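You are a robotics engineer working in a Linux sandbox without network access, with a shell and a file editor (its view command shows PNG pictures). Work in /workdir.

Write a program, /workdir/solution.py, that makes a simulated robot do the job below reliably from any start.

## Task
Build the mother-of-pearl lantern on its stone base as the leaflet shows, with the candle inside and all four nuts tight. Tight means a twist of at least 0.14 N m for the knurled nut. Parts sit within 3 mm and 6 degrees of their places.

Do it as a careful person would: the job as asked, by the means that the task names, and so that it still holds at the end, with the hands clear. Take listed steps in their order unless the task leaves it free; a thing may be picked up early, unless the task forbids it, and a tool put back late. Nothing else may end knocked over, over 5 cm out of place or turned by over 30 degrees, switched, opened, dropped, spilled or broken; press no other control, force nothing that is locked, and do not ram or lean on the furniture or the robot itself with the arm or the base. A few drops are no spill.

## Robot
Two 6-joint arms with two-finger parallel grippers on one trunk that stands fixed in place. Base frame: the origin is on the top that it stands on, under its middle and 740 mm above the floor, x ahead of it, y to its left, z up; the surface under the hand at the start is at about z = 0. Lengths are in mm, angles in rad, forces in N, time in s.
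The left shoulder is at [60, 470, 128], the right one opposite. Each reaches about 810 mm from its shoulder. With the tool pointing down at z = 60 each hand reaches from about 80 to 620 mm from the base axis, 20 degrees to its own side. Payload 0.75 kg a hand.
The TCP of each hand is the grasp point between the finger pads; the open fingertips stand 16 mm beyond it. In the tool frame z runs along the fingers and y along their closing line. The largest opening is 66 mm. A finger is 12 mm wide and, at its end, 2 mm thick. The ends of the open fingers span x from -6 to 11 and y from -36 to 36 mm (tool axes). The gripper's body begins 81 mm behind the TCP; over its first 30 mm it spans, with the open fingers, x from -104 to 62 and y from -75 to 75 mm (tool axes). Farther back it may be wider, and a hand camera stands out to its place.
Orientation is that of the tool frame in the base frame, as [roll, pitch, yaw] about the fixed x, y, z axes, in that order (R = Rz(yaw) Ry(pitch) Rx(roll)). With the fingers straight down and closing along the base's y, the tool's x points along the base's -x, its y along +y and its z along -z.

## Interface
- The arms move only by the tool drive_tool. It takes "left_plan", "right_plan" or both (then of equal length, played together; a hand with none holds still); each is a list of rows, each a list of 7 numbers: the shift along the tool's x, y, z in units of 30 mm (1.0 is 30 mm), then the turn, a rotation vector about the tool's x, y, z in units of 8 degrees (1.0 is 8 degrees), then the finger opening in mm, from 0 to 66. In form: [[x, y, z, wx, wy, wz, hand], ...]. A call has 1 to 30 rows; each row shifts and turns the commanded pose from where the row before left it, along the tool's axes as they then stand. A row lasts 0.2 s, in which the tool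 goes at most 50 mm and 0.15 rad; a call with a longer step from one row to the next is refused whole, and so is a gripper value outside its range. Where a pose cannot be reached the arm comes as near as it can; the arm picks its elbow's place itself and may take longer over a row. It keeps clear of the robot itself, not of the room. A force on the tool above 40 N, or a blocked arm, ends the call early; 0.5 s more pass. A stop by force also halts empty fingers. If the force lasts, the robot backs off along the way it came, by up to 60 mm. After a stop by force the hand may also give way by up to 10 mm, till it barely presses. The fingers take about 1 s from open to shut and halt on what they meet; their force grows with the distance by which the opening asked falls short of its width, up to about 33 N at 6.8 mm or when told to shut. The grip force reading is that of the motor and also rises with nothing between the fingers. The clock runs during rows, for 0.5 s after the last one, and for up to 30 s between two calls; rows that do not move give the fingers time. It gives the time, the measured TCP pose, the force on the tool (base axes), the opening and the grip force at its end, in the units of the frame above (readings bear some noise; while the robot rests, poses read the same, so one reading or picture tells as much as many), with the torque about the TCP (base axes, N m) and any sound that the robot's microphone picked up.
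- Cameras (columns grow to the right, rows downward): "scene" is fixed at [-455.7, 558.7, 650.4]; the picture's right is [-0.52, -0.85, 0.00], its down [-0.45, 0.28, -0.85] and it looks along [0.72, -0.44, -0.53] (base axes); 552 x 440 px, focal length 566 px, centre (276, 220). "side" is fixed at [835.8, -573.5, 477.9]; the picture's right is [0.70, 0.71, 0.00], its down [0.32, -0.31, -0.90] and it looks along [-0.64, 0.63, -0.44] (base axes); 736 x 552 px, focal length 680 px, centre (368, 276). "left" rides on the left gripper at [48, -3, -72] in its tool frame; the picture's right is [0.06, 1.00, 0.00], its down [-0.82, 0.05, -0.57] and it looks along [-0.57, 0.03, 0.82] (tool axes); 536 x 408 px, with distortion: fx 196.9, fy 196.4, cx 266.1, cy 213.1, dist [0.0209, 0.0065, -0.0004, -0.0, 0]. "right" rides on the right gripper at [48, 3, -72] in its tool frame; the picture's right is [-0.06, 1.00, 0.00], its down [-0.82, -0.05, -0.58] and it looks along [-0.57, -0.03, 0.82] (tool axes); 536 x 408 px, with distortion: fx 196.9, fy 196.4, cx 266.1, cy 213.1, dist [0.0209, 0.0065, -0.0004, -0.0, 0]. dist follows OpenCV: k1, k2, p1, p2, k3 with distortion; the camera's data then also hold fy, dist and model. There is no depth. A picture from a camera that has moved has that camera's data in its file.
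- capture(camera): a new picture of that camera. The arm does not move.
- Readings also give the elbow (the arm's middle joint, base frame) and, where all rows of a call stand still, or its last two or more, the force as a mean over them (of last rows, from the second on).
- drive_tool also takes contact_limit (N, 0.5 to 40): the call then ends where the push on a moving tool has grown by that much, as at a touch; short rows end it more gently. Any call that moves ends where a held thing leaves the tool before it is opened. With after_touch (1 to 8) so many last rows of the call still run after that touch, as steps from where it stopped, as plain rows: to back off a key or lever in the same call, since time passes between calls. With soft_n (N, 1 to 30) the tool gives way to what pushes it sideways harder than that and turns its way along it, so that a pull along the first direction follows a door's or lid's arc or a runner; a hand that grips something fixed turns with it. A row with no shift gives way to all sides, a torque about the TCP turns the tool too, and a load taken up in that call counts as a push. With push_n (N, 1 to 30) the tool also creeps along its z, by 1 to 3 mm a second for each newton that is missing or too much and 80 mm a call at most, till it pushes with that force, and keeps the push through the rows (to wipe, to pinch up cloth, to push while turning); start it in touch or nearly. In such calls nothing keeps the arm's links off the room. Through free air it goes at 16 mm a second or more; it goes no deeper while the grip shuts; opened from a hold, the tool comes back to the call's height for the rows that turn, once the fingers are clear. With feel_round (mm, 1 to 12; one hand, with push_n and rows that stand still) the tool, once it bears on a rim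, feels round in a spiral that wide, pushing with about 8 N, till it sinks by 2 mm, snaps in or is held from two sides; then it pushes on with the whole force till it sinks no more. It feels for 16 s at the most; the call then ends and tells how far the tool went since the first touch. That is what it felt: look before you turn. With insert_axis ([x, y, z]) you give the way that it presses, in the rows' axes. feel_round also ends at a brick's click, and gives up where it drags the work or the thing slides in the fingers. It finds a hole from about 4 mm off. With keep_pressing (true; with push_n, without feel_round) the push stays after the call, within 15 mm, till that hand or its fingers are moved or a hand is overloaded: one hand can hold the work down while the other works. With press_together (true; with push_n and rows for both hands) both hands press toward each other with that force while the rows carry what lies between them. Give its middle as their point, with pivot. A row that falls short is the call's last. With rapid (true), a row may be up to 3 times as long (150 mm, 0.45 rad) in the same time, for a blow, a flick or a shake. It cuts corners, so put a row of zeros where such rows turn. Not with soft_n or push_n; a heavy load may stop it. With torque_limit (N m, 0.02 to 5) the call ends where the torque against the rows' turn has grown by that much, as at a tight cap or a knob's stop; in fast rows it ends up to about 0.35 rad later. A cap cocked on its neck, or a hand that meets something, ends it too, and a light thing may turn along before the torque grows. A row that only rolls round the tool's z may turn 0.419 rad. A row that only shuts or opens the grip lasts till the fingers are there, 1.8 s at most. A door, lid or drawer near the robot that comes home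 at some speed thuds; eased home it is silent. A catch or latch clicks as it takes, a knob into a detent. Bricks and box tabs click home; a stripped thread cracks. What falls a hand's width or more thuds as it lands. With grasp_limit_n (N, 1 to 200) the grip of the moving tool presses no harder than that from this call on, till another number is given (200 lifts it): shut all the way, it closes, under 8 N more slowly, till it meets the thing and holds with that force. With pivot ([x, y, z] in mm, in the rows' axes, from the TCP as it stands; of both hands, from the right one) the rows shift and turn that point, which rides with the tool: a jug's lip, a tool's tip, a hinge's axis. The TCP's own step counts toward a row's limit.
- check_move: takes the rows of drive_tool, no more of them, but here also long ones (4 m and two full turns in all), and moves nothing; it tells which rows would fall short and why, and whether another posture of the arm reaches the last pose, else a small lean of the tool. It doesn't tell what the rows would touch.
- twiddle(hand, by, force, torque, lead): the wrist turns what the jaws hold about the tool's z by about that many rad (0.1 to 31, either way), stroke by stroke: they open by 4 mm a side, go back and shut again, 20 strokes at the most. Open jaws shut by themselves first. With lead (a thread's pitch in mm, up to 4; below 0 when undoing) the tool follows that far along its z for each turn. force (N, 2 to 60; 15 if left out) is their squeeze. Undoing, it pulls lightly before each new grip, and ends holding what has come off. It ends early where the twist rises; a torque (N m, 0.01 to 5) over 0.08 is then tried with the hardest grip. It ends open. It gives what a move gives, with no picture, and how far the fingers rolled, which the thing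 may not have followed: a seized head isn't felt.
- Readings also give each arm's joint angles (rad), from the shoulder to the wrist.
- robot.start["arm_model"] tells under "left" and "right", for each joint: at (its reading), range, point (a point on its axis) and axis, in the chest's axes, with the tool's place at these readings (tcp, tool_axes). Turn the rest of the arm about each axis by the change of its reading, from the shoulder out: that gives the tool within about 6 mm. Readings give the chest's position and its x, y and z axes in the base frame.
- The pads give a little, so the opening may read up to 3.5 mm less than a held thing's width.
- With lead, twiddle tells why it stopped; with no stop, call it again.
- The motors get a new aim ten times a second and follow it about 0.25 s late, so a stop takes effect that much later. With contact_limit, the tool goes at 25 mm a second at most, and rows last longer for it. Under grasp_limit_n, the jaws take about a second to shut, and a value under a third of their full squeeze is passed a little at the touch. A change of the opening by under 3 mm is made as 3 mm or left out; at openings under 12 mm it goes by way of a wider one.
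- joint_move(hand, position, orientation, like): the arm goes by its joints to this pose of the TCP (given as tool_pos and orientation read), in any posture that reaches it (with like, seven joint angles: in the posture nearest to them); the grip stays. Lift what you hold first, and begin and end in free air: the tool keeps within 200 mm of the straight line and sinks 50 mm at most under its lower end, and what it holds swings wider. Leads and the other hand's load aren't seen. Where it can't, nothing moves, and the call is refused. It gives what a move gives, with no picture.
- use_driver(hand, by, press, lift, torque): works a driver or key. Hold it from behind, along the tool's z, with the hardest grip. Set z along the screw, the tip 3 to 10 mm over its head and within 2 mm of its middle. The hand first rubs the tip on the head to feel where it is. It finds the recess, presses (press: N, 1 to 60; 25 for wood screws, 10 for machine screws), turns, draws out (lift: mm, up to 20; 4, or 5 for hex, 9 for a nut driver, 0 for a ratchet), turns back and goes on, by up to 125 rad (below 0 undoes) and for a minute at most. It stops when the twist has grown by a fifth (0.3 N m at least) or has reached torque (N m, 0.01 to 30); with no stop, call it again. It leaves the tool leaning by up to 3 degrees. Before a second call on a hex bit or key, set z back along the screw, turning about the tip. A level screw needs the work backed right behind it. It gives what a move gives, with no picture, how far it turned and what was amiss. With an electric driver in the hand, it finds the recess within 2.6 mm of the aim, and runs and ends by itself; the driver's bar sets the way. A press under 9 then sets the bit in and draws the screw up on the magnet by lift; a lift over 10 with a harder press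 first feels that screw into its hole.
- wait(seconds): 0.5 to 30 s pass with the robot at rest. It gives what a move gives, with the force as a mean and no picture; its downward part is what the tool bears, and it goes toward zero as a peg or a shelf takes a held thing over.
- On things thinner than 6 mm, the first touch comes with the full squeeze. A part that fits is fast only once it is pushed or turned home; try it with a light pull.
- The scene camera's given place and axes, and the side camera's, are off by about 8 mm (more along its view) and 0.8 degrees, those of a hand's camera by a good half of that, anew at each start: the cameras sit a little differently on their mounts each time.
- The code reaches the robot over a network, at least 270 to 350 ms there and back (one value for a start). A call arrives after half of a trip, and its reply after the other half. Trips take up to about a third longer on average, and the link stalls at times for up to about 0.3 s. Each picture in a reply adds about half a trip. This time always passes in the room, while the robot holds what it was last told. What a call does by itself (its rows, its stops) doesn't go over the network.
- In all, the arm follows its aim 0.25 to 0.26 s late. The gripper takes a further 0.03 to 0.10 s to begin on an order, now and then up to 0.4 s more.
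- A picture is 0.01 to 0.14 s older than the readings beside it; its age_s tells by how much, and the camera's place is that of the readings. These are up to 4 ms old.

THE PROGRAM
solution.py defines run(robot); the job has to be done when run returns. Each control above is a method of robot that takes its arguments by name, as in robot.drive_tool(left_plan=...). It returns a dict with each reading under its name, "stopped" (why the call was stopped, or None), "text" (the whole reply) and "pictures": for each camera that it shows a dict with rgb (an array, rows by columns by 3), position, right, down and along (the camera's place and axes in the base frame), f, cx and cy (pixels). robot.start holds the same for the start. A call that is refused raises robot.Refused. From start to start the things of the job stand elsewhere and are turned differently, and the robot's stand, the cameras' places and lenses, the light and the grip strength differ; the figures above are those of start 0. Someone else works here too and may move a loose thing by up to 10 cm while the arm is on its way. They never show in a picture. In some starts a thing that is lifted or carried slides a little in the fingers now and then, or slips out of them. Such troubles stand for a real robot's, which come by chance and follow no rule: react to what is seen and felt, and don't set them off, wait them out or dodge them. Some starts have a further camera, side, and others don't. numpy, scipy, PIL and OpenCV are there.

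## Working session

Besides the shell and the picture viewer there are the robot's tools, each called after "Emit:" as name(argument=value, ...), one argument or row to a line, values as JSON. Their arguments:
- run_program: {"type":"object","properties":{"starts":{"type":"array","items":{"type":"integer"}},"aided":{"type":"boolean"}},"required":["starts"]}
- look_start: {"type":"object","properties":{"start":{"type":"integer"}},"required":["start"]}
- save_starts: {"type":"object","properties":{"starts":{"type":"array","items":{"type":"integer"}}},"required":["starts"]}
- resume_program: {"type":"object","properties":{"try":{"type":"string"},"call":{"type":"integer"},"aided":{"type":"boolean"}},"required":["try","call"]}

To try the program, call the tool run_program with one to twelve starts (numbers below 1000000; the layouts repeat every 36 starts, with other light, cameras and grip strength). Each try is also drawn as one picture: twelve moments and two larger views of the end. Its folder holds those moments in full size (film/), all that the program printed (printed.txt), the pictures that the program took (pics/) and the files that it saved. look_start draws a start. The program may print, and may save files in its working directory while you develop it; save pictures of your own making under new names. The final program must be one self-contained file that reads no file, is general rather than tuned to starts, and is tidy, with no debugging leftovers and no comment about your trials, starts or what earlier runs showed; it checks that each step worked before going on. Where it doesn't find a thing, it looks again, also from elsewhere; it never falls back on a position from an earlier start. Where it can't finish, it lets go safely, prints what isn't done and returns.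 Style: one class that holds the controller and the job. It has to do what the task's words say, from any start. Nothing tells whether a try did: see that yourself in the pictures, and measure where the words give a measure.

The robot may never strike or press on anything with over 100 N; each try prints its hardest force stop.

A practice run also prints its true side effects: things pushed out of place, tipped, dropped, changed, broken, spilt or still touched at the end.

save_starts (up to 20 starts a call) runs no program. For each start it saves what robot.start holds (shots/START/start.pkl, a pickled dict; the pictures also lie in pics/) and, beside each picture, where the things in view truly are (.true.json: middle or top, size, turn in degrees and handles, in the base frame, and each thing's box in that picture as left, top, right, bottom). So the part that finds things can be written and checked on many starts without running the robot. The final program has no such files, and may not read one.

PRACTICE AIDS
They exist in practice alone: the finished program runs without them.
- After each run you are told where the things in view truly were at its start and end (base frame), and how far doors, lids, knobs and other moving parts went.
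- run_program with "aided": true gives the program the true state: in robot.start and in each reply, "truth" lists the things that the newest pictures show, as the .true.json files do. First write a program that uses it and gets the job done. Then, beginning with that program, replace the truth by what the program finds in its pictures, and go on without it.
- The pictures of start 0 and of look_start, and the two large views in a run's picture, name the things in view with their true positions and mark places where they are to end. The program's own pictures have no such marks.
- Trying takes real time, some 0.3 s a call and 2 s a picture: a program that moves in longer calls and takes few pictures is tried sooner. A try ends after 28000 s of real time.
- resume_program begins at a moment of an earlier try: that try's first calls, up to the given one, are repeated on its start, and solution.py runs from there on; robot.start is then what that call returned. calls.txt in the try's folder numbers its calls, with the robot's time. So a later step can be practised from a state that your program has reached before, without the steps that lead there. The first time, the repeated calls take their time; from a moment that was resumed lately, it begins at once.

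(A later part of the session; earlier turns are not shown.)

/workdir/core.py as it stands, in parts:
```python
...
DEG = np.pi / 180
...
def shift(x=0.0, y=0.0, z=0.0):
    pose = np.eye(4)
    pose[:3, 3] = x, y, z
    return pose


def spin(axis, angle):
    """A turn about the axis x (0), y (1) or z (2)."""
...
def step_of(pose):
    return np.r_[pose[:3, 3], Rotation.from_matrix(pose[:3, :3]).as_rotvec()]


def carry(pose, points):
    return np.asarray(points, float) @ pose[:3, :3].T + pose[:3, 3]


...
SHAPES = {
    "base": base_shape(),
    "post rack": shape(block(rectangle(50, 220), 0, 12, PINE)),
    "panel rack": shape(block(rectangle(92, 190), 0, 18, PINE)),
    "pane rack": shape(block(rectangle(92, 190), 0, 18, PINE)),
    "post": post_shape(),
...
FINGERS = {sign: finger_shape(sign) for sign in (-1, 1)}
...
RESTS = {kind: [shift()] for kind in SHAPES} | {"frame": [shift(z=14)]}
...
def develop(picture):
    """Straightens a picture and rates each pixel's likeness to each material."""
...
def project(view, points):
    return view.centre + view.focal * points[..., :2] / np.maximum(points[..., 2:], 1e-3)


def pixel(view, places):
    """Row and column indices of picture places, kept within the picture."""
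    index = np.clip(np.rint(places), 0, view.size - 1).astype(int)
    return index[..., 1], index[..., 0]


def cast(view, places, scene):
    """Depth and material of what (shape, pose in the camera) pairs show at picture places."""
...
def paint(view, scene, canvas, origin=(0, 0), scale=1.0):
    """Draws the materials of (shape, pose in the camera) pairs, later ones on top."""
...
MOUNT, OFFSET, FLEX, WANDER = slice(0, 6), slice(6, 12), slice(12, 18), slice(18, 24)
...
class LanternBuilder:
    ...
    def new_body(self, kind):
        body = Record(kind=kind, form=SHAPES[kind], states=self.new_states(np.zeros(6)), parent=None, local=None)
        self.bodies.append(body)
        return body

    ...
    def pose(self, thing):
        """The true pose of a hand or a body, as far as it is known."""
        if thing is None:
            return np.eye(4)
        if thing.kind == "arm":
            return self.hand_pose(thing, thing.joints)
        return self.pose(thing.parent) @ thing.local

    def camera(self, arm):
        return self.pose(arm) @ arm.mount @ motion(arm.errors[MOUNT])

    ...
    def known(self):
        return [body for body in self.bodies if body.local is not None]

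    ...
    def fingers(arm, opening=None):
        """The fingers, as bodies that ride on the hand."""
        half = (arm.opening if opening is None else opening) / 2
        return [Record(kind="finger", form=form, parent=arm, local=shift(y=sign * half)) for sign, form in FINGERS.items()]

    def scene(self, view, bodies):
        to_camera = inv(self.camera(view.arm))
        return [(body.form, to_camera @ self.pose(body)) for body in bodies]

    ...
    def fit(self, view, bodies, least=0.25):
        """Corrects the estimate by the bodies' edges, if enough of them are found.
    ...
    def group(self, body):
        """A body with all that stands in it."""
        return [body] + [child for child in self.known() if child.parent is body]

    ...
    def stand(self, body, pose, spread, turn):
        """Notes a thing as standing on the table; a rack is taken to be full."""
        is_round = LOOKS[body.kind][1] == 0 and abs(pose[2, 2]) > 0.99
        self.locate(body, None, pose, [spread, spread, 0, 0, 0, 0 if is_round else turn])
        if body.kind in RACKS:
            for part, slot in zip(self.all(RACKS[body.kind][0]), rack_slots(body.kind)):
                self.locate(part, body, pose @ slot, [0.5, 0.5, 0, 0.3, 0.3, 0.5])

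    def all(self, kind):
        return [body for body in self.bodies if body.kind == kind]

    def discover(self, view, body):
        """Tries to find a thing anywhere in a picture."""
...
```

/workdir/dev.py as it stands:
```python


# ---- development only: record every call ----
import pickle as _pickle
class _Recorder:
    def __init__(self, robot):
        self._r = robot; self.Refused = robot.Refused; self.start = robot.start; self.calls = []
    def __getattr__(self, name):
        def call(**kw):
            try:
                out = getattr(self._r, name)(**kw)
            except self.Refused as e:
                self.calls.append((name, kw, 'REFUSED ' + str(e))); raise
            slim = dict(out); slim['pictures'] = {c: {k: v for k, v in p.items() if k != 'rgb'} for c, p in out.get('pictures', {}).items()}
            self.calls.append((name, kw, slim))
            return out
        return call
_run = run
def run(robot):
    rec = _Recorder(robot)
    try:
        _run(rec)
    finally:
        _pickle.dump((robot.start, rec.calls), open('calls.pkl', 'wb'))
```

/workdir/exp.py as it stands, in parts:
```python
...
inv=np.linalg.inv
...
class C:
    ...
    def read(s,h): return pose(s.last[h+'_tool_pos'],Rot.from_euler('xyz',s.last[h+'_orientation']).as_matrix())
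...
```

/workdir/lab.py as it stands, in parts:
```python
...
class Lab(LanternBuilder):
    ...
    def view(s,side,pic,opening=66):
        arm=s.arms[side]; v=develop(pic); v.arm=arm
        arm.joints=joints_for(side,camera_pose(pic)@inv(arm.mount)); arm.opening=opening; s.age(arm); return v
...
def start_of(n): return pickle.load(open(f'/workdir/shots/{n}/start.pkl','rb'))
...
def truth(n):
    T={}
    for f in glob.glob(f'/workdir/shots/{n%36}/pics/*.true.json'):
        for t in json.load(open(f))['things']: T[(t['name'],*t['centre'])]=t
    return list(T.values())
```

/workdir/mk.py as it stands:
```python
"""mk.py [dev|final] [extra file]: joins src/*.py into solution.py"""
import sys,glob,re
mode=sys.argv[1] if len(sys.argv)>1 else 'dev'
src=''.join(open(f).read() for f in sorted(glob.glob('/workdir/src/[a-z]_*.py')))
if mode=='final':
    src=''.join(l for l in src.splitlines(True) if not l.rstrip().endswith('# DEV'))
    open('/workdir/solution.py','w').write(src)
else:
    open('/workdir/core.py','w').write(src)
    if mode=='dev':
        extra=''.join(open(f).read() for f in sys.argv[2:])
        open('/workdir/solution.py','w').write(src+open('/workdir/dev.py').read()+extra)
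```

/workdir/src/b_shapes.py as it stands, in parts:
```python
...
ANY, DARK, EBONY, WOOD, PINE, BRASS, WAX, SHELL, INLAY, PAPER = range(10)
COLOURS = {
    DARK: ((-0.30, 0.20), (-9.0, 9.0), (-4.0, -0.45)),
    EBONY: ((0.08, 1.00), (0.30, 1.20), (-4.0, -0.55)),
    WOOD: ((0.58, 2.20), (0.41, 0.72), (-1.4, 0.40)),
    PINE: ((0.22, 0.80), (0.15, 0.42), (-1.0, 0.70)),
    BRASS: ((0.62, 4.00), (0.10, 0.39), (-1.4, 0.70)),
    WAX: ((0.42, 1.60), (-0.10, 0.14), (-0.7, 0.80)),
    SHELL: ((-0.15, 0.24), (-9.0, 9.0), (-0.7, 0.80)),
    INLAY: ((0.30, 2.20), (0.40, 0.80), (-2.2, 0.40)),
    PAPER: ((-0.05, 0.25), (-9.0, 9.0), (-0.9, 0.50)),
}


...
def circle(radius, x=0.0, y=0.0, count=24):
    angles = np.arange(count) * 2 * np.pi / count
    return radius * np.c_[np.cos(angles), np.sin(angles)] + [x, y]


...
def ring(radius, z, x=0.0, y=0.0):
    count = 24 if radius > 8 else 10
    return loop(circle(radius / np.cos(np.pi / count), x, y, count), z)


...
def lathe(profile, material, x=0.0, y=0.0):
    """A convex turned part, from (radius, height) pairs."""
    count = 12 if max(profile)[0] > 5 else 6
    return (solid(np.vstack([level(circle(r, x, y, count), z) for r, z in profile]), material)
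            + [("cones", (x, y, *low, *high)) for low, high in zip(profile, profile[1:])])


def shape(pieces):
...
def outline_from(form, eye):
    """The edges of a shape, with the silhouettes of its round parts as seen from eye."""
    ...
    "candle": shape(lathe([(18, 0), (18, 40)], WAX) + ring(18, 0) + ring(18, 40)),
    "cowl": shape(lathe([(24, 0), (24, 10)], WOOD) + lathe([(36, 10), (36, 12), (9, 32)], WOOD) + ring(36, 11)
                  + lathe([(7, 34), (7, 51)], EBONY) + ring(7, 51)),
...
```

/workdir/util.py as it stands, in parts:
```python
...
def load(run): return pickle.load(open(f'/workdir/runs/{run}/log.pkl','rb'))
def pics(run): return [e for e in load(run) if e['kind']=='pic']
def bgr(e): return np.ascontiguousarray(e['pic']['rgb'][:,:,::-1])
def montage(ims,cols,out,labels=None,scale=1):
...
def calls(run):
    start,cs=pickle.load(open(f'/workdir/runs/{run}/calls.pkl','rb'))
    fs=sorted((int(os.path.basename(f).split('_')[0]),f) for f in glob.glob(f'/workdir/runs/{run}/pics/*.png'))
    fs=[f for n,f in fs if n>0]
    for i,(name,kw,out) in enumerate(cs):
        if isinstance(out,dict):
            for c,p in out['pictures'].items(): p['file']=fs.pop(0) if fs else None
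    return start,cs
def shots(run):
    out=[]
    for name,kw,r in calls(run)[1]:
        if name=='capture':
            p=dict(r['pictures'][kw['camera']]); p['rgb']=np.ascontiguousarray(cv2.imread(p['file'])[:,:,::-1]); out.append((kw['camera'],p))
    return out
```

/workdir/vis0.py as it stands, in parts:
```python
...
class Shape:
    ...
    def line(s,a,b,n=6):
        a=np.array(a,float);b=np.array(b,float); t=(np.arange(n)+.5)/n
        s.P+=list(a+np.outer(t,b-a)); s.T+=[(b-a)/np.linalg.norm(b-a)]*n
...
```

View /workdir/start0/pics/000_side.png

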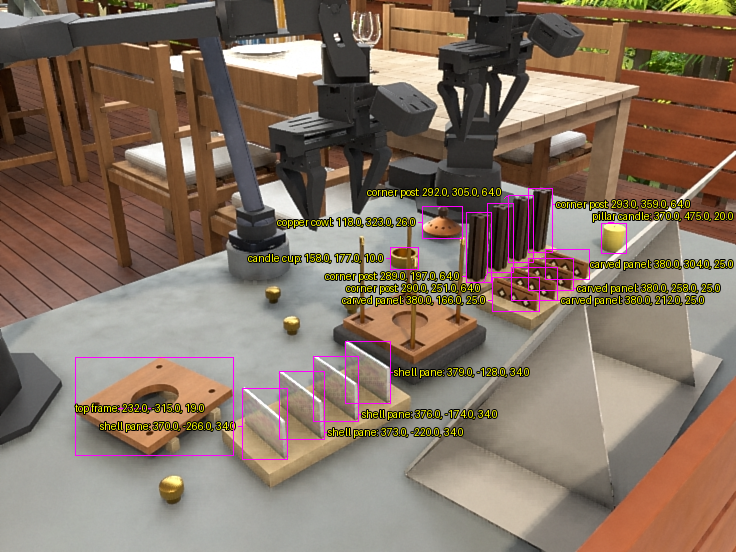

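View /workdir/tmp/a.jpg

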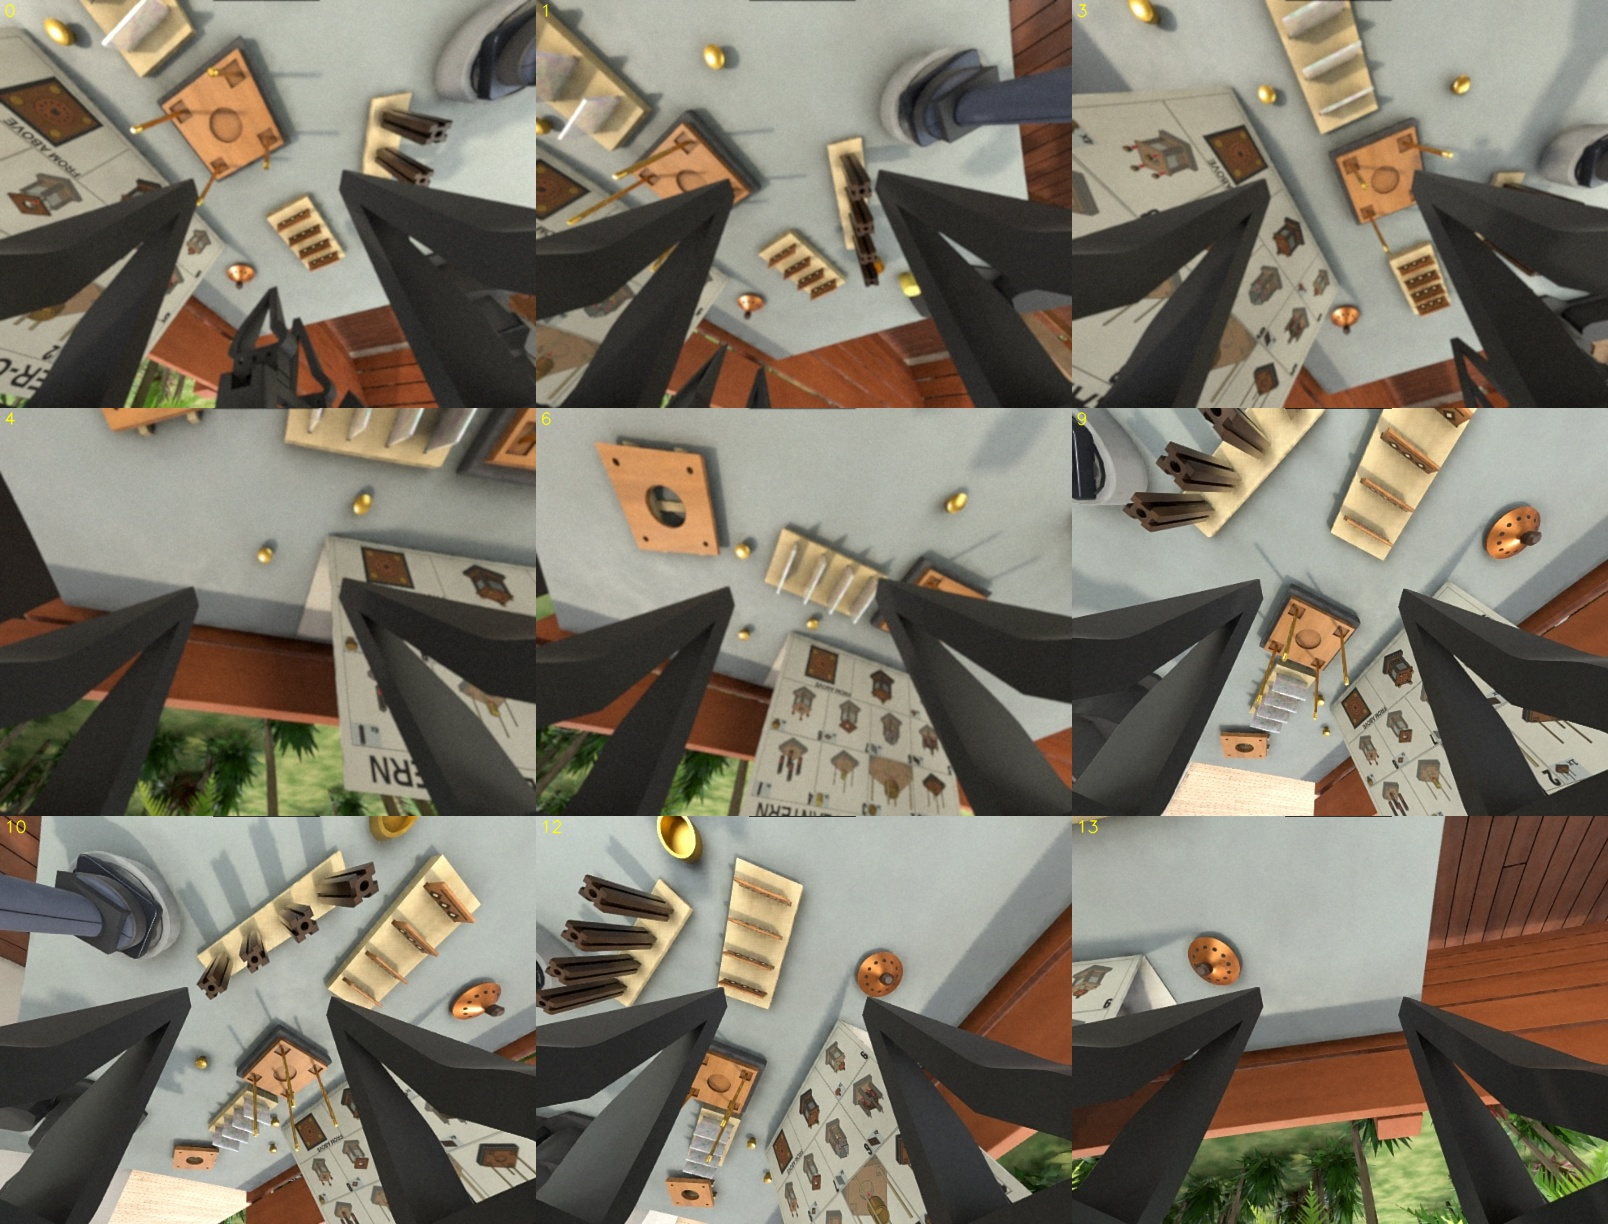

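```bash
cd /workdir; python mk.py core; python -c "
from lab import *
for t in truth(7): print(t)
"; ls runs/009_start7; cat runs/009_start7/printed.txt | head; python -c "
import pickle
b=pickle.load(open('/workdir/tmp/bases.pkl','rb')); print(type(b), list(b.items())[:3] if isinstance(b,dict) else b[:3])"
```

```text
{'name': 'candle cup', 'centre': [184.0, 255.0, 10.0], 'size': [46.0, 46.0, 20.0], 'yaw': -113.0, 'tilt': 0, 'foot_top_z': [0.0, 20.0]}
{'name': 'pillar candle', 'centre': [139.0, 342.0, 20.0], 'size': [36.0, 36.0, 40.0], 'yaw': 43.0, 'tilt': 0, 'foot_top_z': [0.0, 40.0]}
{'name': 'corner post', 'centre': [174.0, 164.0, 64.0], 'size': [22.0, 22.0, 104.0], 'yaw': -111.0, 'tilt': 0, 'foot_top_z': [12.0, 116.0]}
{'name': 'corner post', 'centre': [155.0, 114.0, 64.0], 'size': [22.0, 22.0, 104.0], 'yaw': -111.0, 'tilt': 0, 'foot_top_z': [12.0, 116.0]}
{'name': 'corner post', 'centre': [136.0, 63.0, 64.0], 'size': [22.0, 22.0, 104.0], 'yaw': -111.0, 'tilt': 0, 'foot_top_z': [12.0, 116.0]}
{'name': 'corner post', 'centre': [117.0, 13.0, 64.0], 'size': [22.0, 22.0, 104.0], 'yaw': -111.0, 'tilt': 0, 'foot_top_z': [12.0, 116.0]}
{'name': 'carved panel', 'centre': [306.0, 243.0, 25.0], 'size': [72.0, 4.0, 40.0], 'yaw': 5.0, 'tilt': 0, 'foot_top_z': [5.0, 45.0], 'box': [380, 36, 426, 123]}
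{'name': 'carved panel', 'centre': [310.0, 198.0, 25.0], 'size': [72.0, 4.0, 40.0], 'yaw': 5.0, 'tilt': 0, 'foot_top_z': [5.0, 45.0], 'box': [343, 41, 375, 125]}
{'name': 'carved panel', 'centre': [314.0, 152.0, 25.0], 'size': [72.0, 4.0, 40.0], 'yaw': 5.0, 'tilt': 0, 'foot_top_z': [5.0, 45.0], 'box': [307, 45, 325, 127]}
{'name': 'carved panel', 'centre': [318.0, 106.0, 25.0], 'size': [72.0, 4.0, 40.0], 'yaw': 5.0, 'tilt': 0, 'foot_top_z': [5.0, 45.0], 'box': [270, 47, 277, 130]}
{'name': 'shell pane', 'centre': [354.0, -229.0, 34.0], 'size': [72.0, 4.0, 58.0], 'yaw': 1.0, 'tilt': 0, 'foot_top_z': [5.0, 63.0], 'box': [-25, 114, -2, 146]}
{'name': 'shell pane', 'centre': [355.0, -275.0, 34.0], 'size': [72.0, 4.0, 58.0], 'yaw': 1.0, 'tilt': 0, 'foot_top_z': [5.0, 63.0]}
{'name': 'shell pane', 'centre': [356.0, -321.0, 34.0], 'size': [72.0, 4.0, 58.0], 'yaw': 1.0, 'tilt': 0, 'foot_top_z': [5.0, 63.0]}
{'name': 'shell pane', 'centre': [357.0, -367.0, 34.0], 'size': [72.0, 4.0, 58.0], 'yaw': 1.0, 'tilt': 0, 'foot_top_z': [5.0, 63.0]}
{'name': 'top frame', 'centre': [355.0, -550.0, 19.0], 'size': [120.0, 120.0, 10.0], 'yaw': -69.0, 'tilt': 0, 'foot_top_z': [14.0, 24.0]}
{'name': 'copper cowl', 'centre': [514.0, 214.0, 26.0], 'size': [72.0, 72.0, 51.0], 'yaw': -155.0, 'tilt': 0, 'foot_top_z': [0.0, 51.0], 'box': [304, 203, 336, 237]}
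calls.pkl
calls.txt
film
film.png
log.pkl
pics
printed.txt
solution.py
<class 'dict'> [(0, (np.float64(320.0), np.float64(-4.0), -2)), (1, (np.float64(342.0), np.float64(-112.0), 2)), (2, (np.float64(268.0), np.float64(-46.0), -2))]
```

```bash
cd /workdir; cat > tmp/t3.py <<'EOF'
import sys; sys.path.insert(0,'/workdir')
from lab import *
BASES=pickle.load(open('/workdir/tmp/bases.pkl','rb'))
def seeded(run):
    n=int(run.split('start')[1]); start,_=calls(run); L=Lab(start)
    for k in ['base','post rack','panel rack','pane rack','frame','cowl','cup','candle']+['nut','post','panel','pane']*4: L.new_body(k)
    T=truth(n); get=lambda s:[t for t in T if t['name']==s]
    for k,s in (('cup','candle cup'),('candle','pillar candle'),('cowl','copper cowl'),('frame','top frame')):
        for t in get(s): L.stand(L.all(k)[0],shift(*t['centre'][:2])@spin(2,t['yaw']*DEG)@RESTS[k][0],.5,.5)
    for k,s in (('post rack','corner post'),('panel rack','carved panel'),('pane rack','shell pane')):
        c=np.array([t['centre'][:2] for t in get(s)])
        if len(c)==4:
            d=np.linalg.svd(c-c.mean(0))[2][0]
            L.stand(L.all(k)[0],shift(*c.mean(0))@spin(2,np.arctan2(d[1],d[0])-np.pi/2),.5,.3)
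    b=BASES[n%36]; L.stand(L.all('base')[0],shift(b[0],b[1]),8,1)
    return L
def track(run):
    L=seeded(run); V=[]
    for rep in range(2):
        V=[]
        for i,(c,p) in enumerate(shots(run)):
            v=L.view(c,p); L.fit(v,L.fingers(v.arm))
            v.shares={}
            for b in L.known():
                if b.parent is None: v.shares[b.kind]=L.fit(v,L.group(b))
            v.T=L.camera(v.arm); v.scene=L.scene(v,L.known()+L.fingers(v.arm)); v.kinds=[b.kind for b in L.known()+L.fingers(v.arm)]; v.side=c; V.append(v)
    return L,V
if __name__=='__main__':
    out={}
    for run in sorted(glob.glob('/workdir/runs/009_*')):
        run=os.path.basename(run); L,V=track(run)
        print(run,L.pose(L.all('base')[0])[:2,3],np.degrees(step_of(L.pose(L.all('base')[0]))[5]).round(1),[a.errors[MOUNT][:3] for a in L.arms.values()],flush=True)
        out[run]=([Record(T=v.T,side=v.side,shares=v.shares,fingers=[p for f,p in v.scene[-2:]]) for v in V],[(b.kind,L.pose(b)) for b in L.known()])
    pickle.dump(out,open('/workdir/tmp/tracked.pkl','wb'))
EOF
time python tmp/t3.py
```

```text
009_start1 [ 330.62 -100.18] 0.1 [array([-6.3 ,  6.11, -0.02]), array([-2.78, -0.61, -4.65])]
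009_start10 [328.09  -0.53] 0.3 [array([1.98, 5.28, 1.01]), array([ 0.47, -4.7 ,  3.37])]
009_start12 [328.02 100.32] -0.1 [array([3.17, 2.04, 3.94]), array([ 3.07, -3.39, -1.98])]
009_start15 [331.6    0.21] 0.0 [array([-1.93,  1.86,  3.21]), array([ 2.65, -3.14,  1.44])]
009_start18 [330.82  99.15] -0.1 [array([-2.39, -5.02,  2.62]), array([  3.26,   3.87, -10.04])]
009_start2 [280.86 -50.99] -0.0 [array([-0.14,  4.6 , -1.18]), array([ 4.33, -4.12,  6.68])]
009_start23 [330.29   0.28] 0.0 [array([-3.48, -0.95, -2.17]), array([0.05, 4.06, 0.9 ])]
009_start29 [331.56  -0.74] 0.1 [array([5.94, 2.39, 3.18]), array([7.18, 3.14, 6.92])]
009_start3 [ 331.78 -100.23] 0.2 [array([-2.85, -0.52,  0.82]), array([-1.6 ,  3.98, -7.77])]
009_start5 [329.   -0.9] 0.0 [array([-0.76, -0.7 , -0.88]), array([-0.56, -0.86, -2.01])]
009_start7 [ 330.45 -100.48] -0.0 [array([ 2.75, -0.32,  2.95]), array([-1.27, -0.84,  7.34])]
009_start9 [327.8  -49.22] -0.0 [array([ 1.03, -2.26, -2.62]), array([3.47, 5.52, 0.48])]
real	0m35.637s
user	0m34.702s
sys	0m1.443s
```

```bash
cd /workdir; cat > tmp/t4.py <<'EOF'
import sys; sys.path.insert(0,'/workdir')
from lab import *
out=pickle.load(open('/workdir/tmp/tracked.pkl','rb'))
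def tones_of(rgb):
    red, green, blue = cv2.split(np.log(np.maximum(cv2.GaussianBlur(rgb, (0, 0), 0.7), 0) + 8))
    tones = np.stack([red - blue, red - green, green])
    grey = (abs(tones[0] - 0.05) < 0.15) & (abs(tones[1]) < 0.1) & (green > 4.7)
    table = np.median(tones[:, grey], 1) if grey.sum() > 2000 else np.array((0.05, 0.0, 5.3))
    return tones-table[:,None,None],table
data={}
for run,(V,B) in out.items():
    for i,((c,p),r) in enumerate(zip(shots(run),V)):
        v=develop(p); t,table=tones_of(v.rgb); H,W=t.shape[1:]
        P=np.mgrid[0:W:2,0:H:2].reshape(2,-1).T.astype(float)
        items=[(k,SHAPES[k],inv(r.T)@T) for k,T in B]+[('finger',FINGERS[s],f) for s,f in zip((-1,1),r.fingers)]
        depth=np.full(len(P),np.inf); lab=np.full(len(P),-1); mat=np.zeros(len(P),int)
        for j,(k,f,T) in enumerate(items):
            d,m=cast(v,P,[(f,T)]); h=d<depth; depth[h]=d[h]; lab[h]=j; mat[h]=m[h]
        code=(lab*16+mat).reshape(W//2,H//2).T.astype(np.float32)
        core_=(cv2.erode(code,np.ones((3,3)))==cv2.dilate(code,np.ones((3,3))))
        for j,(k,f,T) in enumerate(items):
            g={'post':'post rack','panel':'panel rack','pane':'pane rack'}.get(k,k)
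            if k!='finger' and (r.shares.get(g) or 0)<0.3: continue
            for m in set(mat[lab==j]):
                sel=core_&(code==j*16+m)
                if sel.sum()>3:
                    X=np.c_[t[:,::2,::2][:,sel].T,v.rgb[::2,::2][sel]]
                    data.setdefault((k,int(m)),[]).append((run,c,X[np.random.permutation(len(X))[:150]]))
        data.setdefault(('tablemed',0),[]).append((run,c,table[None]))
pickle.dump(data,open('/workdir/tmp/colours.pkl','wb'))
for key,L in sorted(data.items()):
    X=np.vstack([x for _,_,x in L])
    q=lambda a:np.percentile(a,[3,15,50,85,97])
    print('%-16s'%(str(key)),len(X),'warm',q(X[:,0]),'redness',q(X[:,1]/np.maximum(X[:,0],.1)),'light',q(X[:,2]))
EOF
time python tmp/t4.py
```

```text
('base', 1)      16351 warm [-0.04 -0.02  0.02  0.06  0.09] redness [-0.1   0.09  0.31  0.54  0.7 ] light [-1.24 -1.14 -0.95 -0.73 -0.62]
('base', 3)      19752 warm [0.5  0.62 0.75 0.84 0.95] redness [0.45 0.46 0.48 0.52 0.55] light [-0.88 -0.53 -0.24 -0.13 -0.05]
('base', 5)      556 warm [0.62 0.9  1.15 1.31 1.74] redness [0.21 0.25 0.28 0.41 0.48] light [-0.92 -0.69 -0.55 -0.33  0.02]
('candle', 6)    4973 warm [0.29 0.37 0.48 0.83 0.9 ] redness [-0.05  0.    0.07  0.14  0.17] light [-0.42 -0.12  0.3   0.35  0.41]
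('cowl', 2)      679 warm [0.18 0.22 0.37 0.55 1.01] redness [0.52 0.59 0.67 0.76 0.82] light [-1.41 -1.08 -0.85 -0.54 -0.34]
('cowl', 3)      9027 warm [0.32 0.8  0.98 1.09 1.19] redness [0.32 0.44 0.48 0.52 0.56] light [-0.94 -0.74 -0.45 -0.1   0.21]
('cup', 5)       6433 warm [0.68 0.96 1.2  1.76 2.38] redness [0.17 0.21 0.24 0.26 0.28] light [-1.18 -0.82 -0.52 -0.16  0.11]
('finger', 1)    64800 warm [-0.03  0.01  0.05  0.12  0.85] redness [-0.2   0.11  0.38  0.62  0.8 ] light [-1.68 -1.49 -1.3  -0.9  -0.01]
('frame', 3)     15172 warm [0.2  0.52 0.67 0.79 0.88] redness [0.37 0.45 0.49 0.54 0.57] light [-1.14 -0.52 -0.15 -0.07 -0.  ]
('pane', 7)      35038 warm [-0.01  0.03  0.14  0.22  0.28] redness [-0.03  0.28  0.51  0.7   0.92] light [-0.46 -0.29 -0.14  0.03  0.2 ]
('pane rack', 4) 18044 warm [0.29 0.33 0.37 0.41 0.44] redness [0.31 0.34 0.37 0.39 0.4 ] light [-0.65 -0.42 -0.1   0.07  0.15]
('panel', 8)     21747 warm [0.36 0.63 0.81 0.9  0.98] redness [0.38 0.45 0.47 0.5  0.52] light [-1.35 -1.05 -0.81 -0.49 -0.17]
('panel rack', 4) 18386 warm [0.29 0.34 0.37 0.41 0.45] redness [0.28 0.35 0.37 0.39 0.4 ] light [-0.52 -0.24  0.03  0.15  0.21]
('post', 2)      40605 warm [0.17 0.3  0.44 0.6  0.76] redness [0.38 0.44 0.56 0.64 0.8 ] light [-2.33 -1.7  -1.19 -0.78 -0.43]
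('post rack', 4) 14151 warm [0.26 0.32 0.35 0.39 0.42] redness [0.26 0.33 0.36 0.39 0.4 ] light [-0.42 -0.21  0.05  0.15  0.21]
('tablemed', 0)  216 warm [-0.01  0.01  0.05  0.07  0.09] redness [-0.37 -0.28 -0.01  0.18  0.26] light [5.08 5.15 5.23 5.31 5.38]
real	0m15.131s
user	0m15.325s
sys	0m0.492s
```

```bash
cd /workdir; python - <<'EOF'
import re
s=open('src/b_shapes.py').read()
a=s.index('COLOURS = {'); b=s.index('}\n',a)+2
s=s[:a]+'''COLOURS = {
    DARK: ((-0.25, 0.17), (-9.0, 9.0), (-4.0, -0.50)),
    EBONY: ((0.12, 0.90), (0.36, 1.20), (-4.0, -0.42)),
    WOOD: ((0.47, 1.50), (0.41, 0.64), (-1.3, 0.40)),
    PINE: ((0.21, 0.55), (0.22, 0.46), (-0.9, 0.50)),
    BRASS: ((0.48, 4.00), (0.11, 0.37), (-1.5, 0.65)),
    WAX: ((0.22, 1.15), (-0.15, 0.19), (-0.7, 0.80)),
    SHELL: ((0.02, 0.33), (-9.0, 9.0), (-0.65, 0.50)),
    INLAY: ((0.38, 1.30), (0.39, 0.64), (-1.7, 0.05)),
    PAPER: ((-0.05, 0.25), (-9.0, 9.0), (-0.9, 0.50)),
}
'''+s[b:]
open('src/b_shapes.py','w').write(s)
EOF
python mk.py core; cat tmp/t1.py; python -c "
from util import *
P=pics('004_start0')
montage([bgr(P[i]) for i in (49,45,50,29,30,31)],3,'tmp/a.jpg',labels=(49,45,50,29,30,31))"
```

```text
import sys; sys.path.insert(0,'/workdir')
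from lab import *
P=pics('004_start0'); L=Lab(start_of(0))
def put(kind,x,y,yaw,z=0):
    b=L.new_body(kind); L.locate(b,None,shift(x,y,z)@spin(2,yaw*DEG),[5,5,0,0,0,0 if kind in('cup','candle','cowl','nut') else 2]); g=[b]
    if kind in RACKS:
        k,pitch,h=RACKS[kind]
        for i in range(4):
            c=L.new_body(k); L.locate(c,b,L.pose(b)@shift(0,pitch*(i-1.5),h),[.5,.5,0,0,0,.5]); g.append(c)
    return g
G=[put('base',326,-3,0),put('post rack',291,278,-1.4),put('panel rack',380,235,0),put('pane rack',374.5,-197,-3.7),put('frame',232,-315,-79,14),put('cup',158,177,0),put('candle',370,475,0),put('cowl',118,323,0)]
V={}; t=time.time()
for i in list(range(6,33))+list(range(52,38,-1)):
    e=P[i]; v=L.view(e['cam'],e['pic'],e['r'][e['cam']+'_opening']); arm=v.arm
    sh=[L.fit(v,L.fingers(arm))]; w0=L.camera(arm)
    for g in G: sh.append(L.fit(v,g))
    d=step_of(inv(w0)@L.camera(arm))
    print(i,' '.join('  - ' if s is None else '%.2f'%s for s in sh),d[:3].round(1),np.degrees(d[3:]),(arm.errors[WANDER]*1e3).round(1)); V[i]=overlay(v)
print(time.time()-t)
for a in L.arms.values(): print(a.errors[:3],np.degrees(a.errors[3:18]),'\n',np.sqrt(np.diag(L.covariance)[a.states[:3]]),np.degrees(np.sqrt(np.diag(L.covariance)[a.states[3:18]])))
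for g in G: print(g[0].kind,L.pose(g[0])[:3,3],np.degrees(step_of(L.pose(g[0]))[3:]),[step_of(c.local)[:2] for c in g[1:]])
montage([V[i] for i in (10,14,20,43)],2,'tmp/a.jpg',scale=.9)
```

View /workdir/tmp/a.jpg

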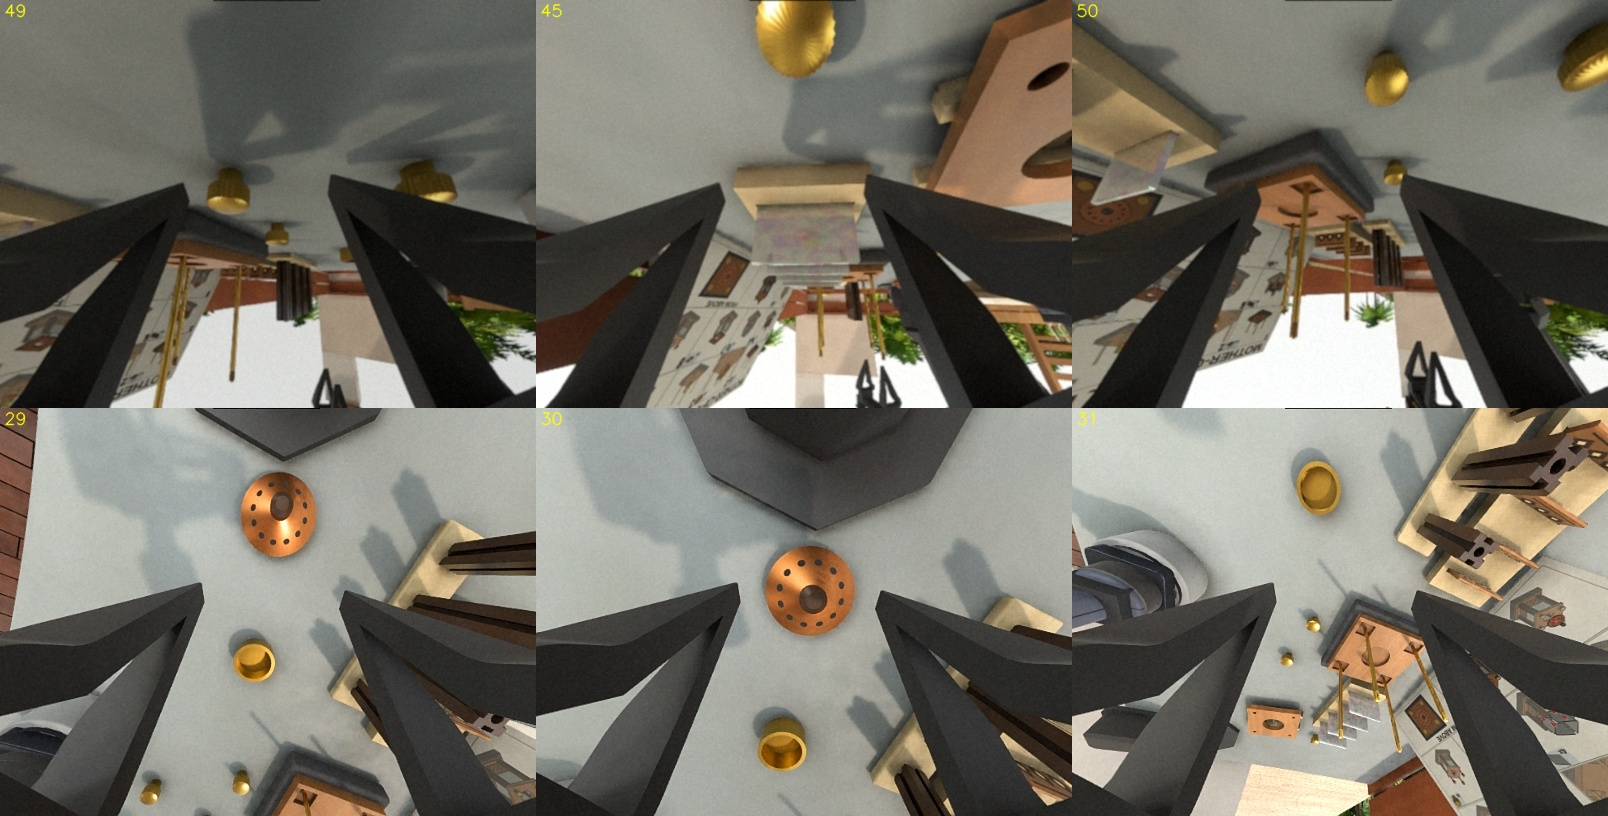

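```bash
cd /workdir; cat > tmp/t5.py <<'EOF'
import sys; sys.path.insert(0,'/workdir')
from lab import *
P=pics('004_start0'); L=Lab(start_of(0))
for k in ['base','post rack','panel rack','pane rack','frame','cowl','cup','candle']+['nut','post','panel','pane']*4: L.new_body(k)
for k,x,y,yaw in (('base',331,0,0),('post rack',291,278,-1.4),('panel rack',380,235,0),('pane rack',374.5,-197,-3.7),('frame',232,-315,-79),('cup',158,177,0),('candle',370,475,0),('cowl',118,323,0)):
    L.stand(L.all(k)[0],shift(x,y)@spin(2,yaw*DEG)@RESTS[k][0],1,.5)
V={}
for rep in range(2):
  for i in list(range(6,39))+list(range(52,38,-1)):
    e=P[i]; v=L.view(e['cam'],e['pic'],e['r'][e['cam']+'_opening']); L.fit(v,L.fingers(v.arm))
    for b in L.known():
        if b.parent is None: L.fit(v,L.group(b))
    if rep==0 and i in (31,52,51,50):
        for b in L.all('nut'):
            if b.local is None: L.discover(v,b)
    v.T=L.camera(v.arm); V[i]=v
for b in L.known():
    if b.parent is None: print(b.kind,L.pose(b)[:3,3])
for v in V.values(): v.arm=v.arm.side; v.marks={}; del v.likeness
pickle.dump((V,[(b.kind,L.pose(b)) for b in L.known()]),open('tmp/v004.pkl','wb'))
EOF
python tmp/t5.py
cat > tmp/crop.py <<'EOF'
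import sys; sys.path.insert(0,'/workdir')
from lab import *
def crop(v,T,form,size=330,draw=True,pad=1.25):
    pose=inv(v.T)@T; c=carry(pose,form.centre)
    if c[2]<20: return None
    p=project(v,carry(pose,form.corners)); m=(p.min(0)+p.max(0))/2; h=(p.max(0)-p.min(0)).max()/2*pad
    if (m<0).any() or (m>v.size).any(): return None
    s=size/2/h; M=np.array([[s,0,size/2-s*m[0]],[0,s,size/2-s*m[1]]])
    im=cv2.warpAffine(np.clip(v.rgb[:,:,::-1],0,255).astype(np.uint8),M,(size,size),flags=cv2.INTER_CUBIC)
    if draw:
        E=carry(pose,outline_from(form,inv(pose)[:3,3]))
        for e in E:
            pts=np.linspace(e[0],e[1],max(2,int(norm(e[0]-e[1])/2))); pl=project(v,pts); d,_=cast(v,pl,[(form,pose)])
            for q,ok in zip(pl,d>pts[:,2]-1):
                if ok: cv2.circle(im,tuple(np.rint(M@np.r_[q,1]).astype(int)),1,(0,255,0),-1)
    return cv2.rotate(im,cv2.ROTATE_180),c[2]
EOF
python - <<'EOF'
import sys; sys.path[:0]=['/workdir','/workdir/tmp']
from crop import *
V,B=pickle.load(open('/workdir/tmp/v004.pkl','rb'))
ims=[];lab=[]
for kind,n in (('nut',10),('cowl',5)):
    C=[(crop(v,T,SHAPES[k],pad=1.5 if k=='nut' else 1.2),i) for i,v in V.items() for k,T in B if k==kind]
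    C=sorted([c for c in C if c[0]],key=lambda c:c[0][1])[:n]
    ims+=[c[0][0] for c in C]; lab+=['%d %.0f'%(c[1],c[0][1]) for c in C]
montage(ims,5,'/workdir/tmp/a.jpg',lab)
EOF
```

```text
base [331.81  -0.64   0.  ]
post rack [292.06 277.87   0.  ]
panel rack [381.5  234.78   0.  ]
pane rack [ 376.71 -197.54    0.  ]
frame [ 234.42 -315.34   14.  ]
cowl [119.17 322.11   0.  ]
cup [158.8  175.81   0.  ]
candle [371.04 475.5    0.  ]
nut [216.61   3.31   0.  ]
nut [201.92 -94.35   0.  ]
nut [111.36 -57.5    0.  ]
```

View /workdir/tmp/a.jpg

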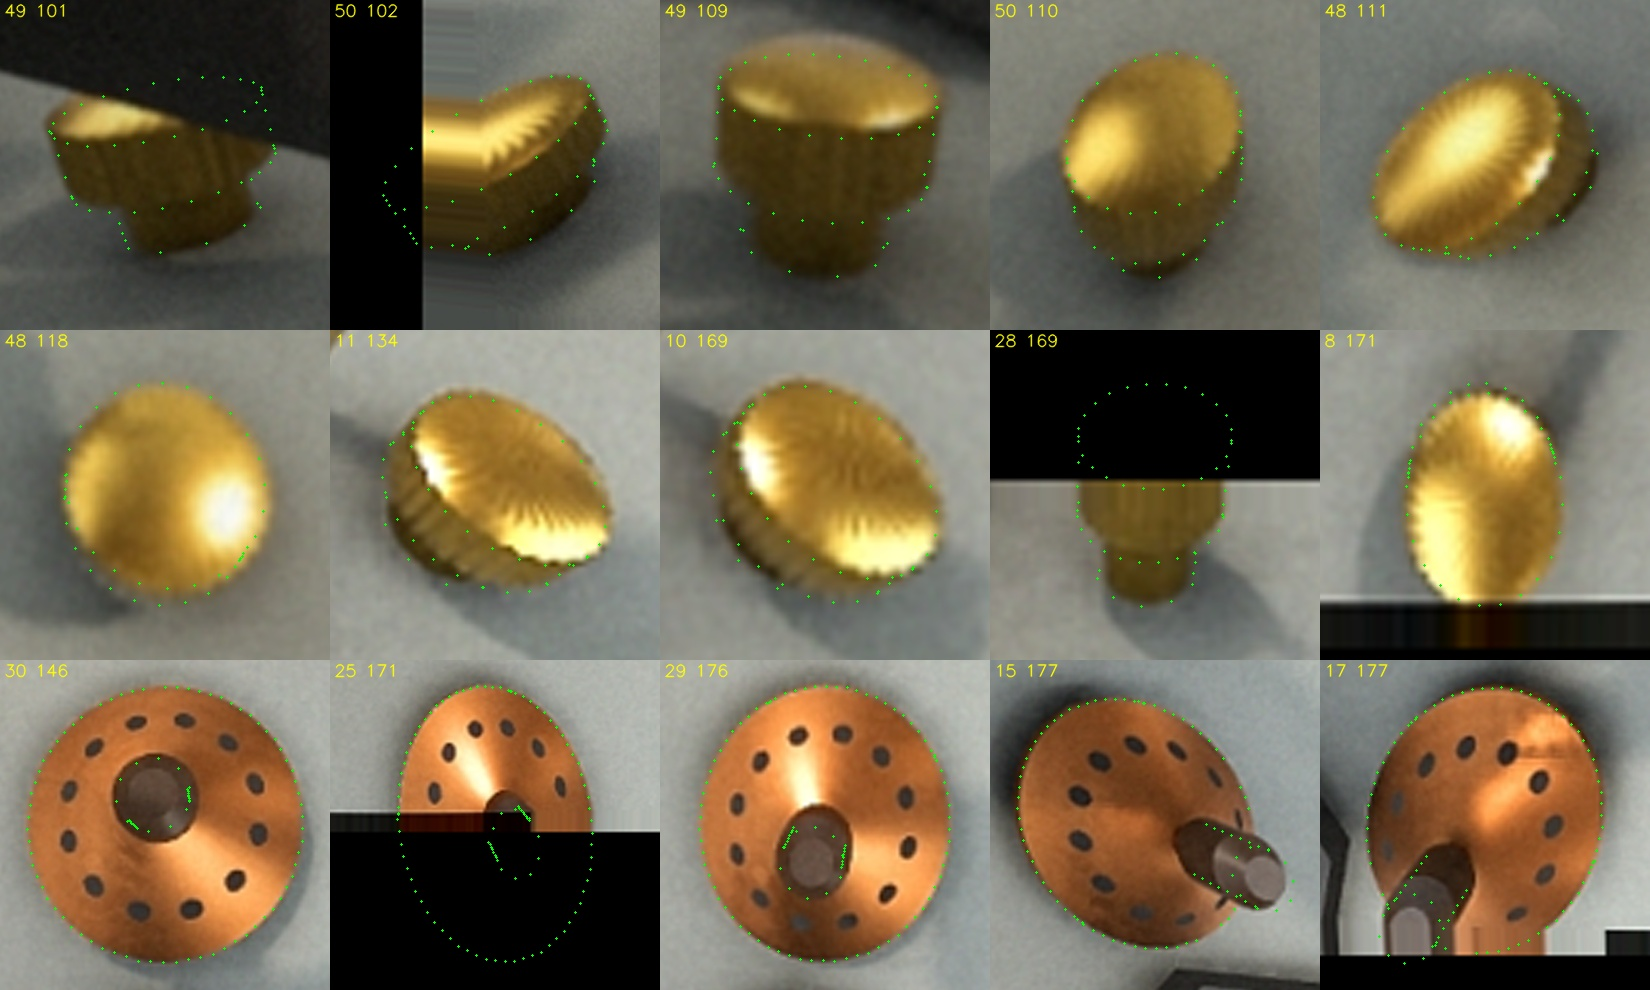

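```bash
cd /workdir; python - <<'EOF'
import sys; sys.path[:0]=['/workdir','/workdir/tmp']
from crop import *
V,B=pickle.load(open('/workdir/tmp/v004.pkl','rb'))
T=[T for k,T in B if k=='cowl'][0]
form=shape(lathe([(24, 0), (24, 10)], WOOD) + lathe([(36, 10), (36, 12), (10, 29)], WOOD) + ring(36, 11)
                  + lathe([(10,29),(8, 36), (8, 47),(5,51)], EBONY) + ring(5, 51)+ring(10,29))
C=[]
for i,v in V.items():
    d=v.T[:3,3]-T[:3,3]; el=np.degrees(np.arctan2(d[2]-25,norm(d[:2])))
    c=crop(v,T,form)
    if c and c[1]<420: C.append((el,i,c))
C.sort(key=lambda c:c[0])
montage([c[2][0] for c in C[:10]],5,'/workdir/tmp/a.jpg',['%d el%.0f d%.0f'%(c[1],c[0],c[2][1]) for c in C[:10]])
EOF
```

```text
(no output)
```

View /workdir/tmp/a.jpg

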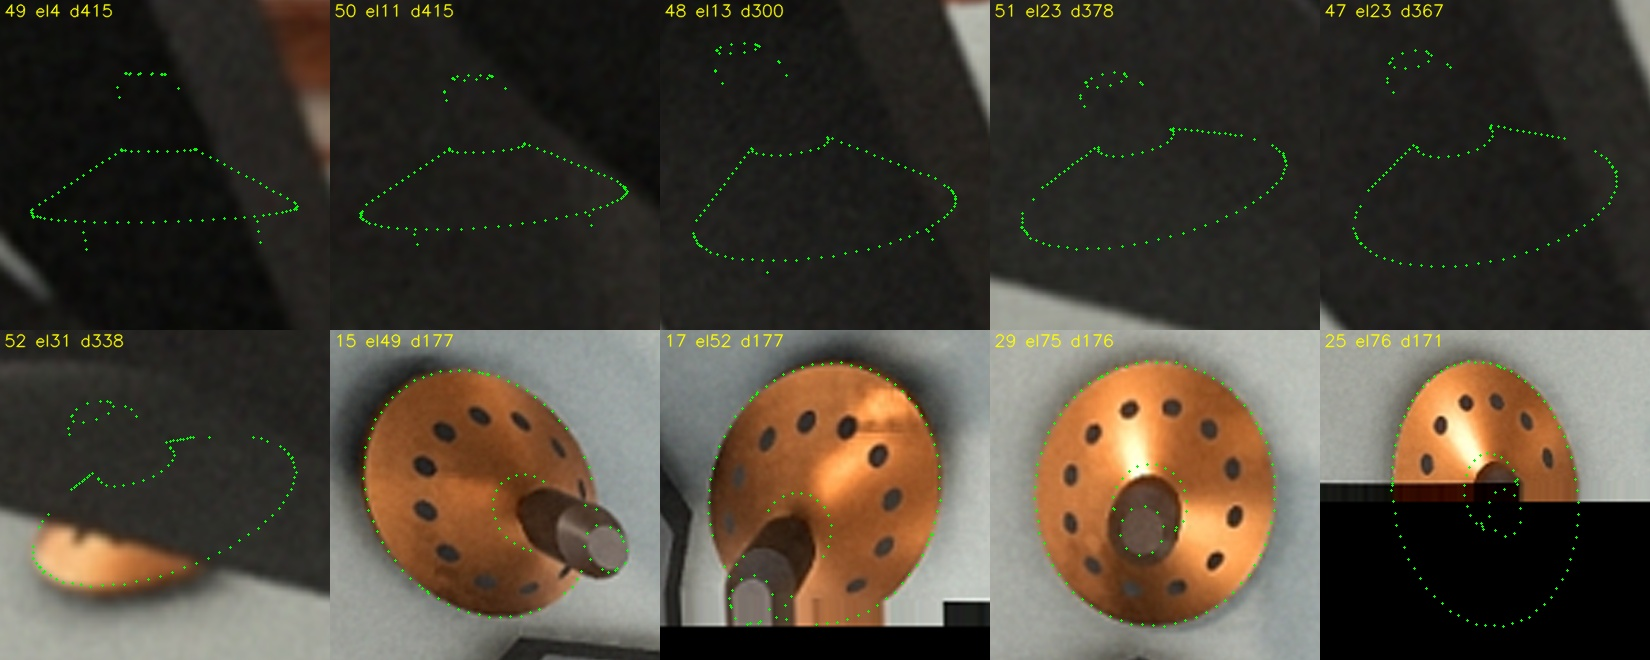

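```bash
cd /workdir; python - <<'EOF'
s=open('src/b_shapes.py').read()
a=s.index('    "cowl": shape('); b=s.index('}\n',a)
s=s[:a]+'''    "cowl": shape(lathe([(24, 0), (24, 10)], WOOD) + lathe([(36, 10), (36, 12), (7, 30)], WOOD) + ring(36, 11)
                  + lathe([(6, 30), (9.2, 37), (7.6, 47.5), (4.7, 51)], EBONY) + ring(4.7, 51)),
    "nut": shape(lathe([(7, 0), (7, 8)], BRASS) + lathe([(10.8, 8), (10.8, 17), (5, 19.5)], BRASS)
                 + ring(7, 0) + ring(10.8, 8) + ring(10.8, 17)),
'''+s[b:]
open('src/b_shapes.py','w').write(s)
EOF
python mk.py core; cat > tmp/t6.py <<'EOF'
import sys; sys.path.insert(0,'/workdir')
from lab import *
out=pickle.load(open('/workdir/tmp/tracked.pkl','rb'))
ims=[]
for run,(V,B) in out.items():
    xs,ys=np.meshgrid(np.arange(750,-60,-3.),np.arange(740,-740,-3.),indexing='ij')
    P=np.stack([xs,ys,0*xs],-1); best=np.full(xs.shape,-1.); im=np.zeros(xs.shape+(3,),np.uint8)
    for (c,p),r in zip(shots(run),V):
        v=develop(p); Q=carry(inv(r.T),P); uv=project(v,Q).astype(np.float32)
        fm=paint(v,[(FINGERS[s],f) for s,f in zip((-1,1),r.fingers)],np.zeros(v.valid.shape,np.uint8)); fm=cv2.dilate(fm,np.ones((7,7)))
        ok=(Q[...,2]>20)&(uv>3).all(-1)&(uv<v.size-4).all(-1)&(fm[pixel(v,uv)]==0)
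        d=r.T[:3,3]-P; w=np.where(ok,d[...,2]/norm(d,axis=-1),-1)
        col=cv2.remap(v.rgb,uv,None,cv2.INTER_LINEAR)[:,:,::-1].clip(0,255); s=w>best; im[s]=col[s]; best[s]=w[s]
    for x in range(0,701,100): cv2.line(im,(0,int((750-x)/3)),(6,int((750-x)/3)),(0,255,255))
    for y in range(-700,701,100): cv2.line(im,(int((740-y)/3),0),(int((740-y)/3),6 if y else 14),(0,255,255))
    ims.append(im)
montage(ims,3,'/workdir/tmp/a.jpg',[r[9:] for r in out])
EOF
python tmp/t6.py
```

```text
(no output)
```

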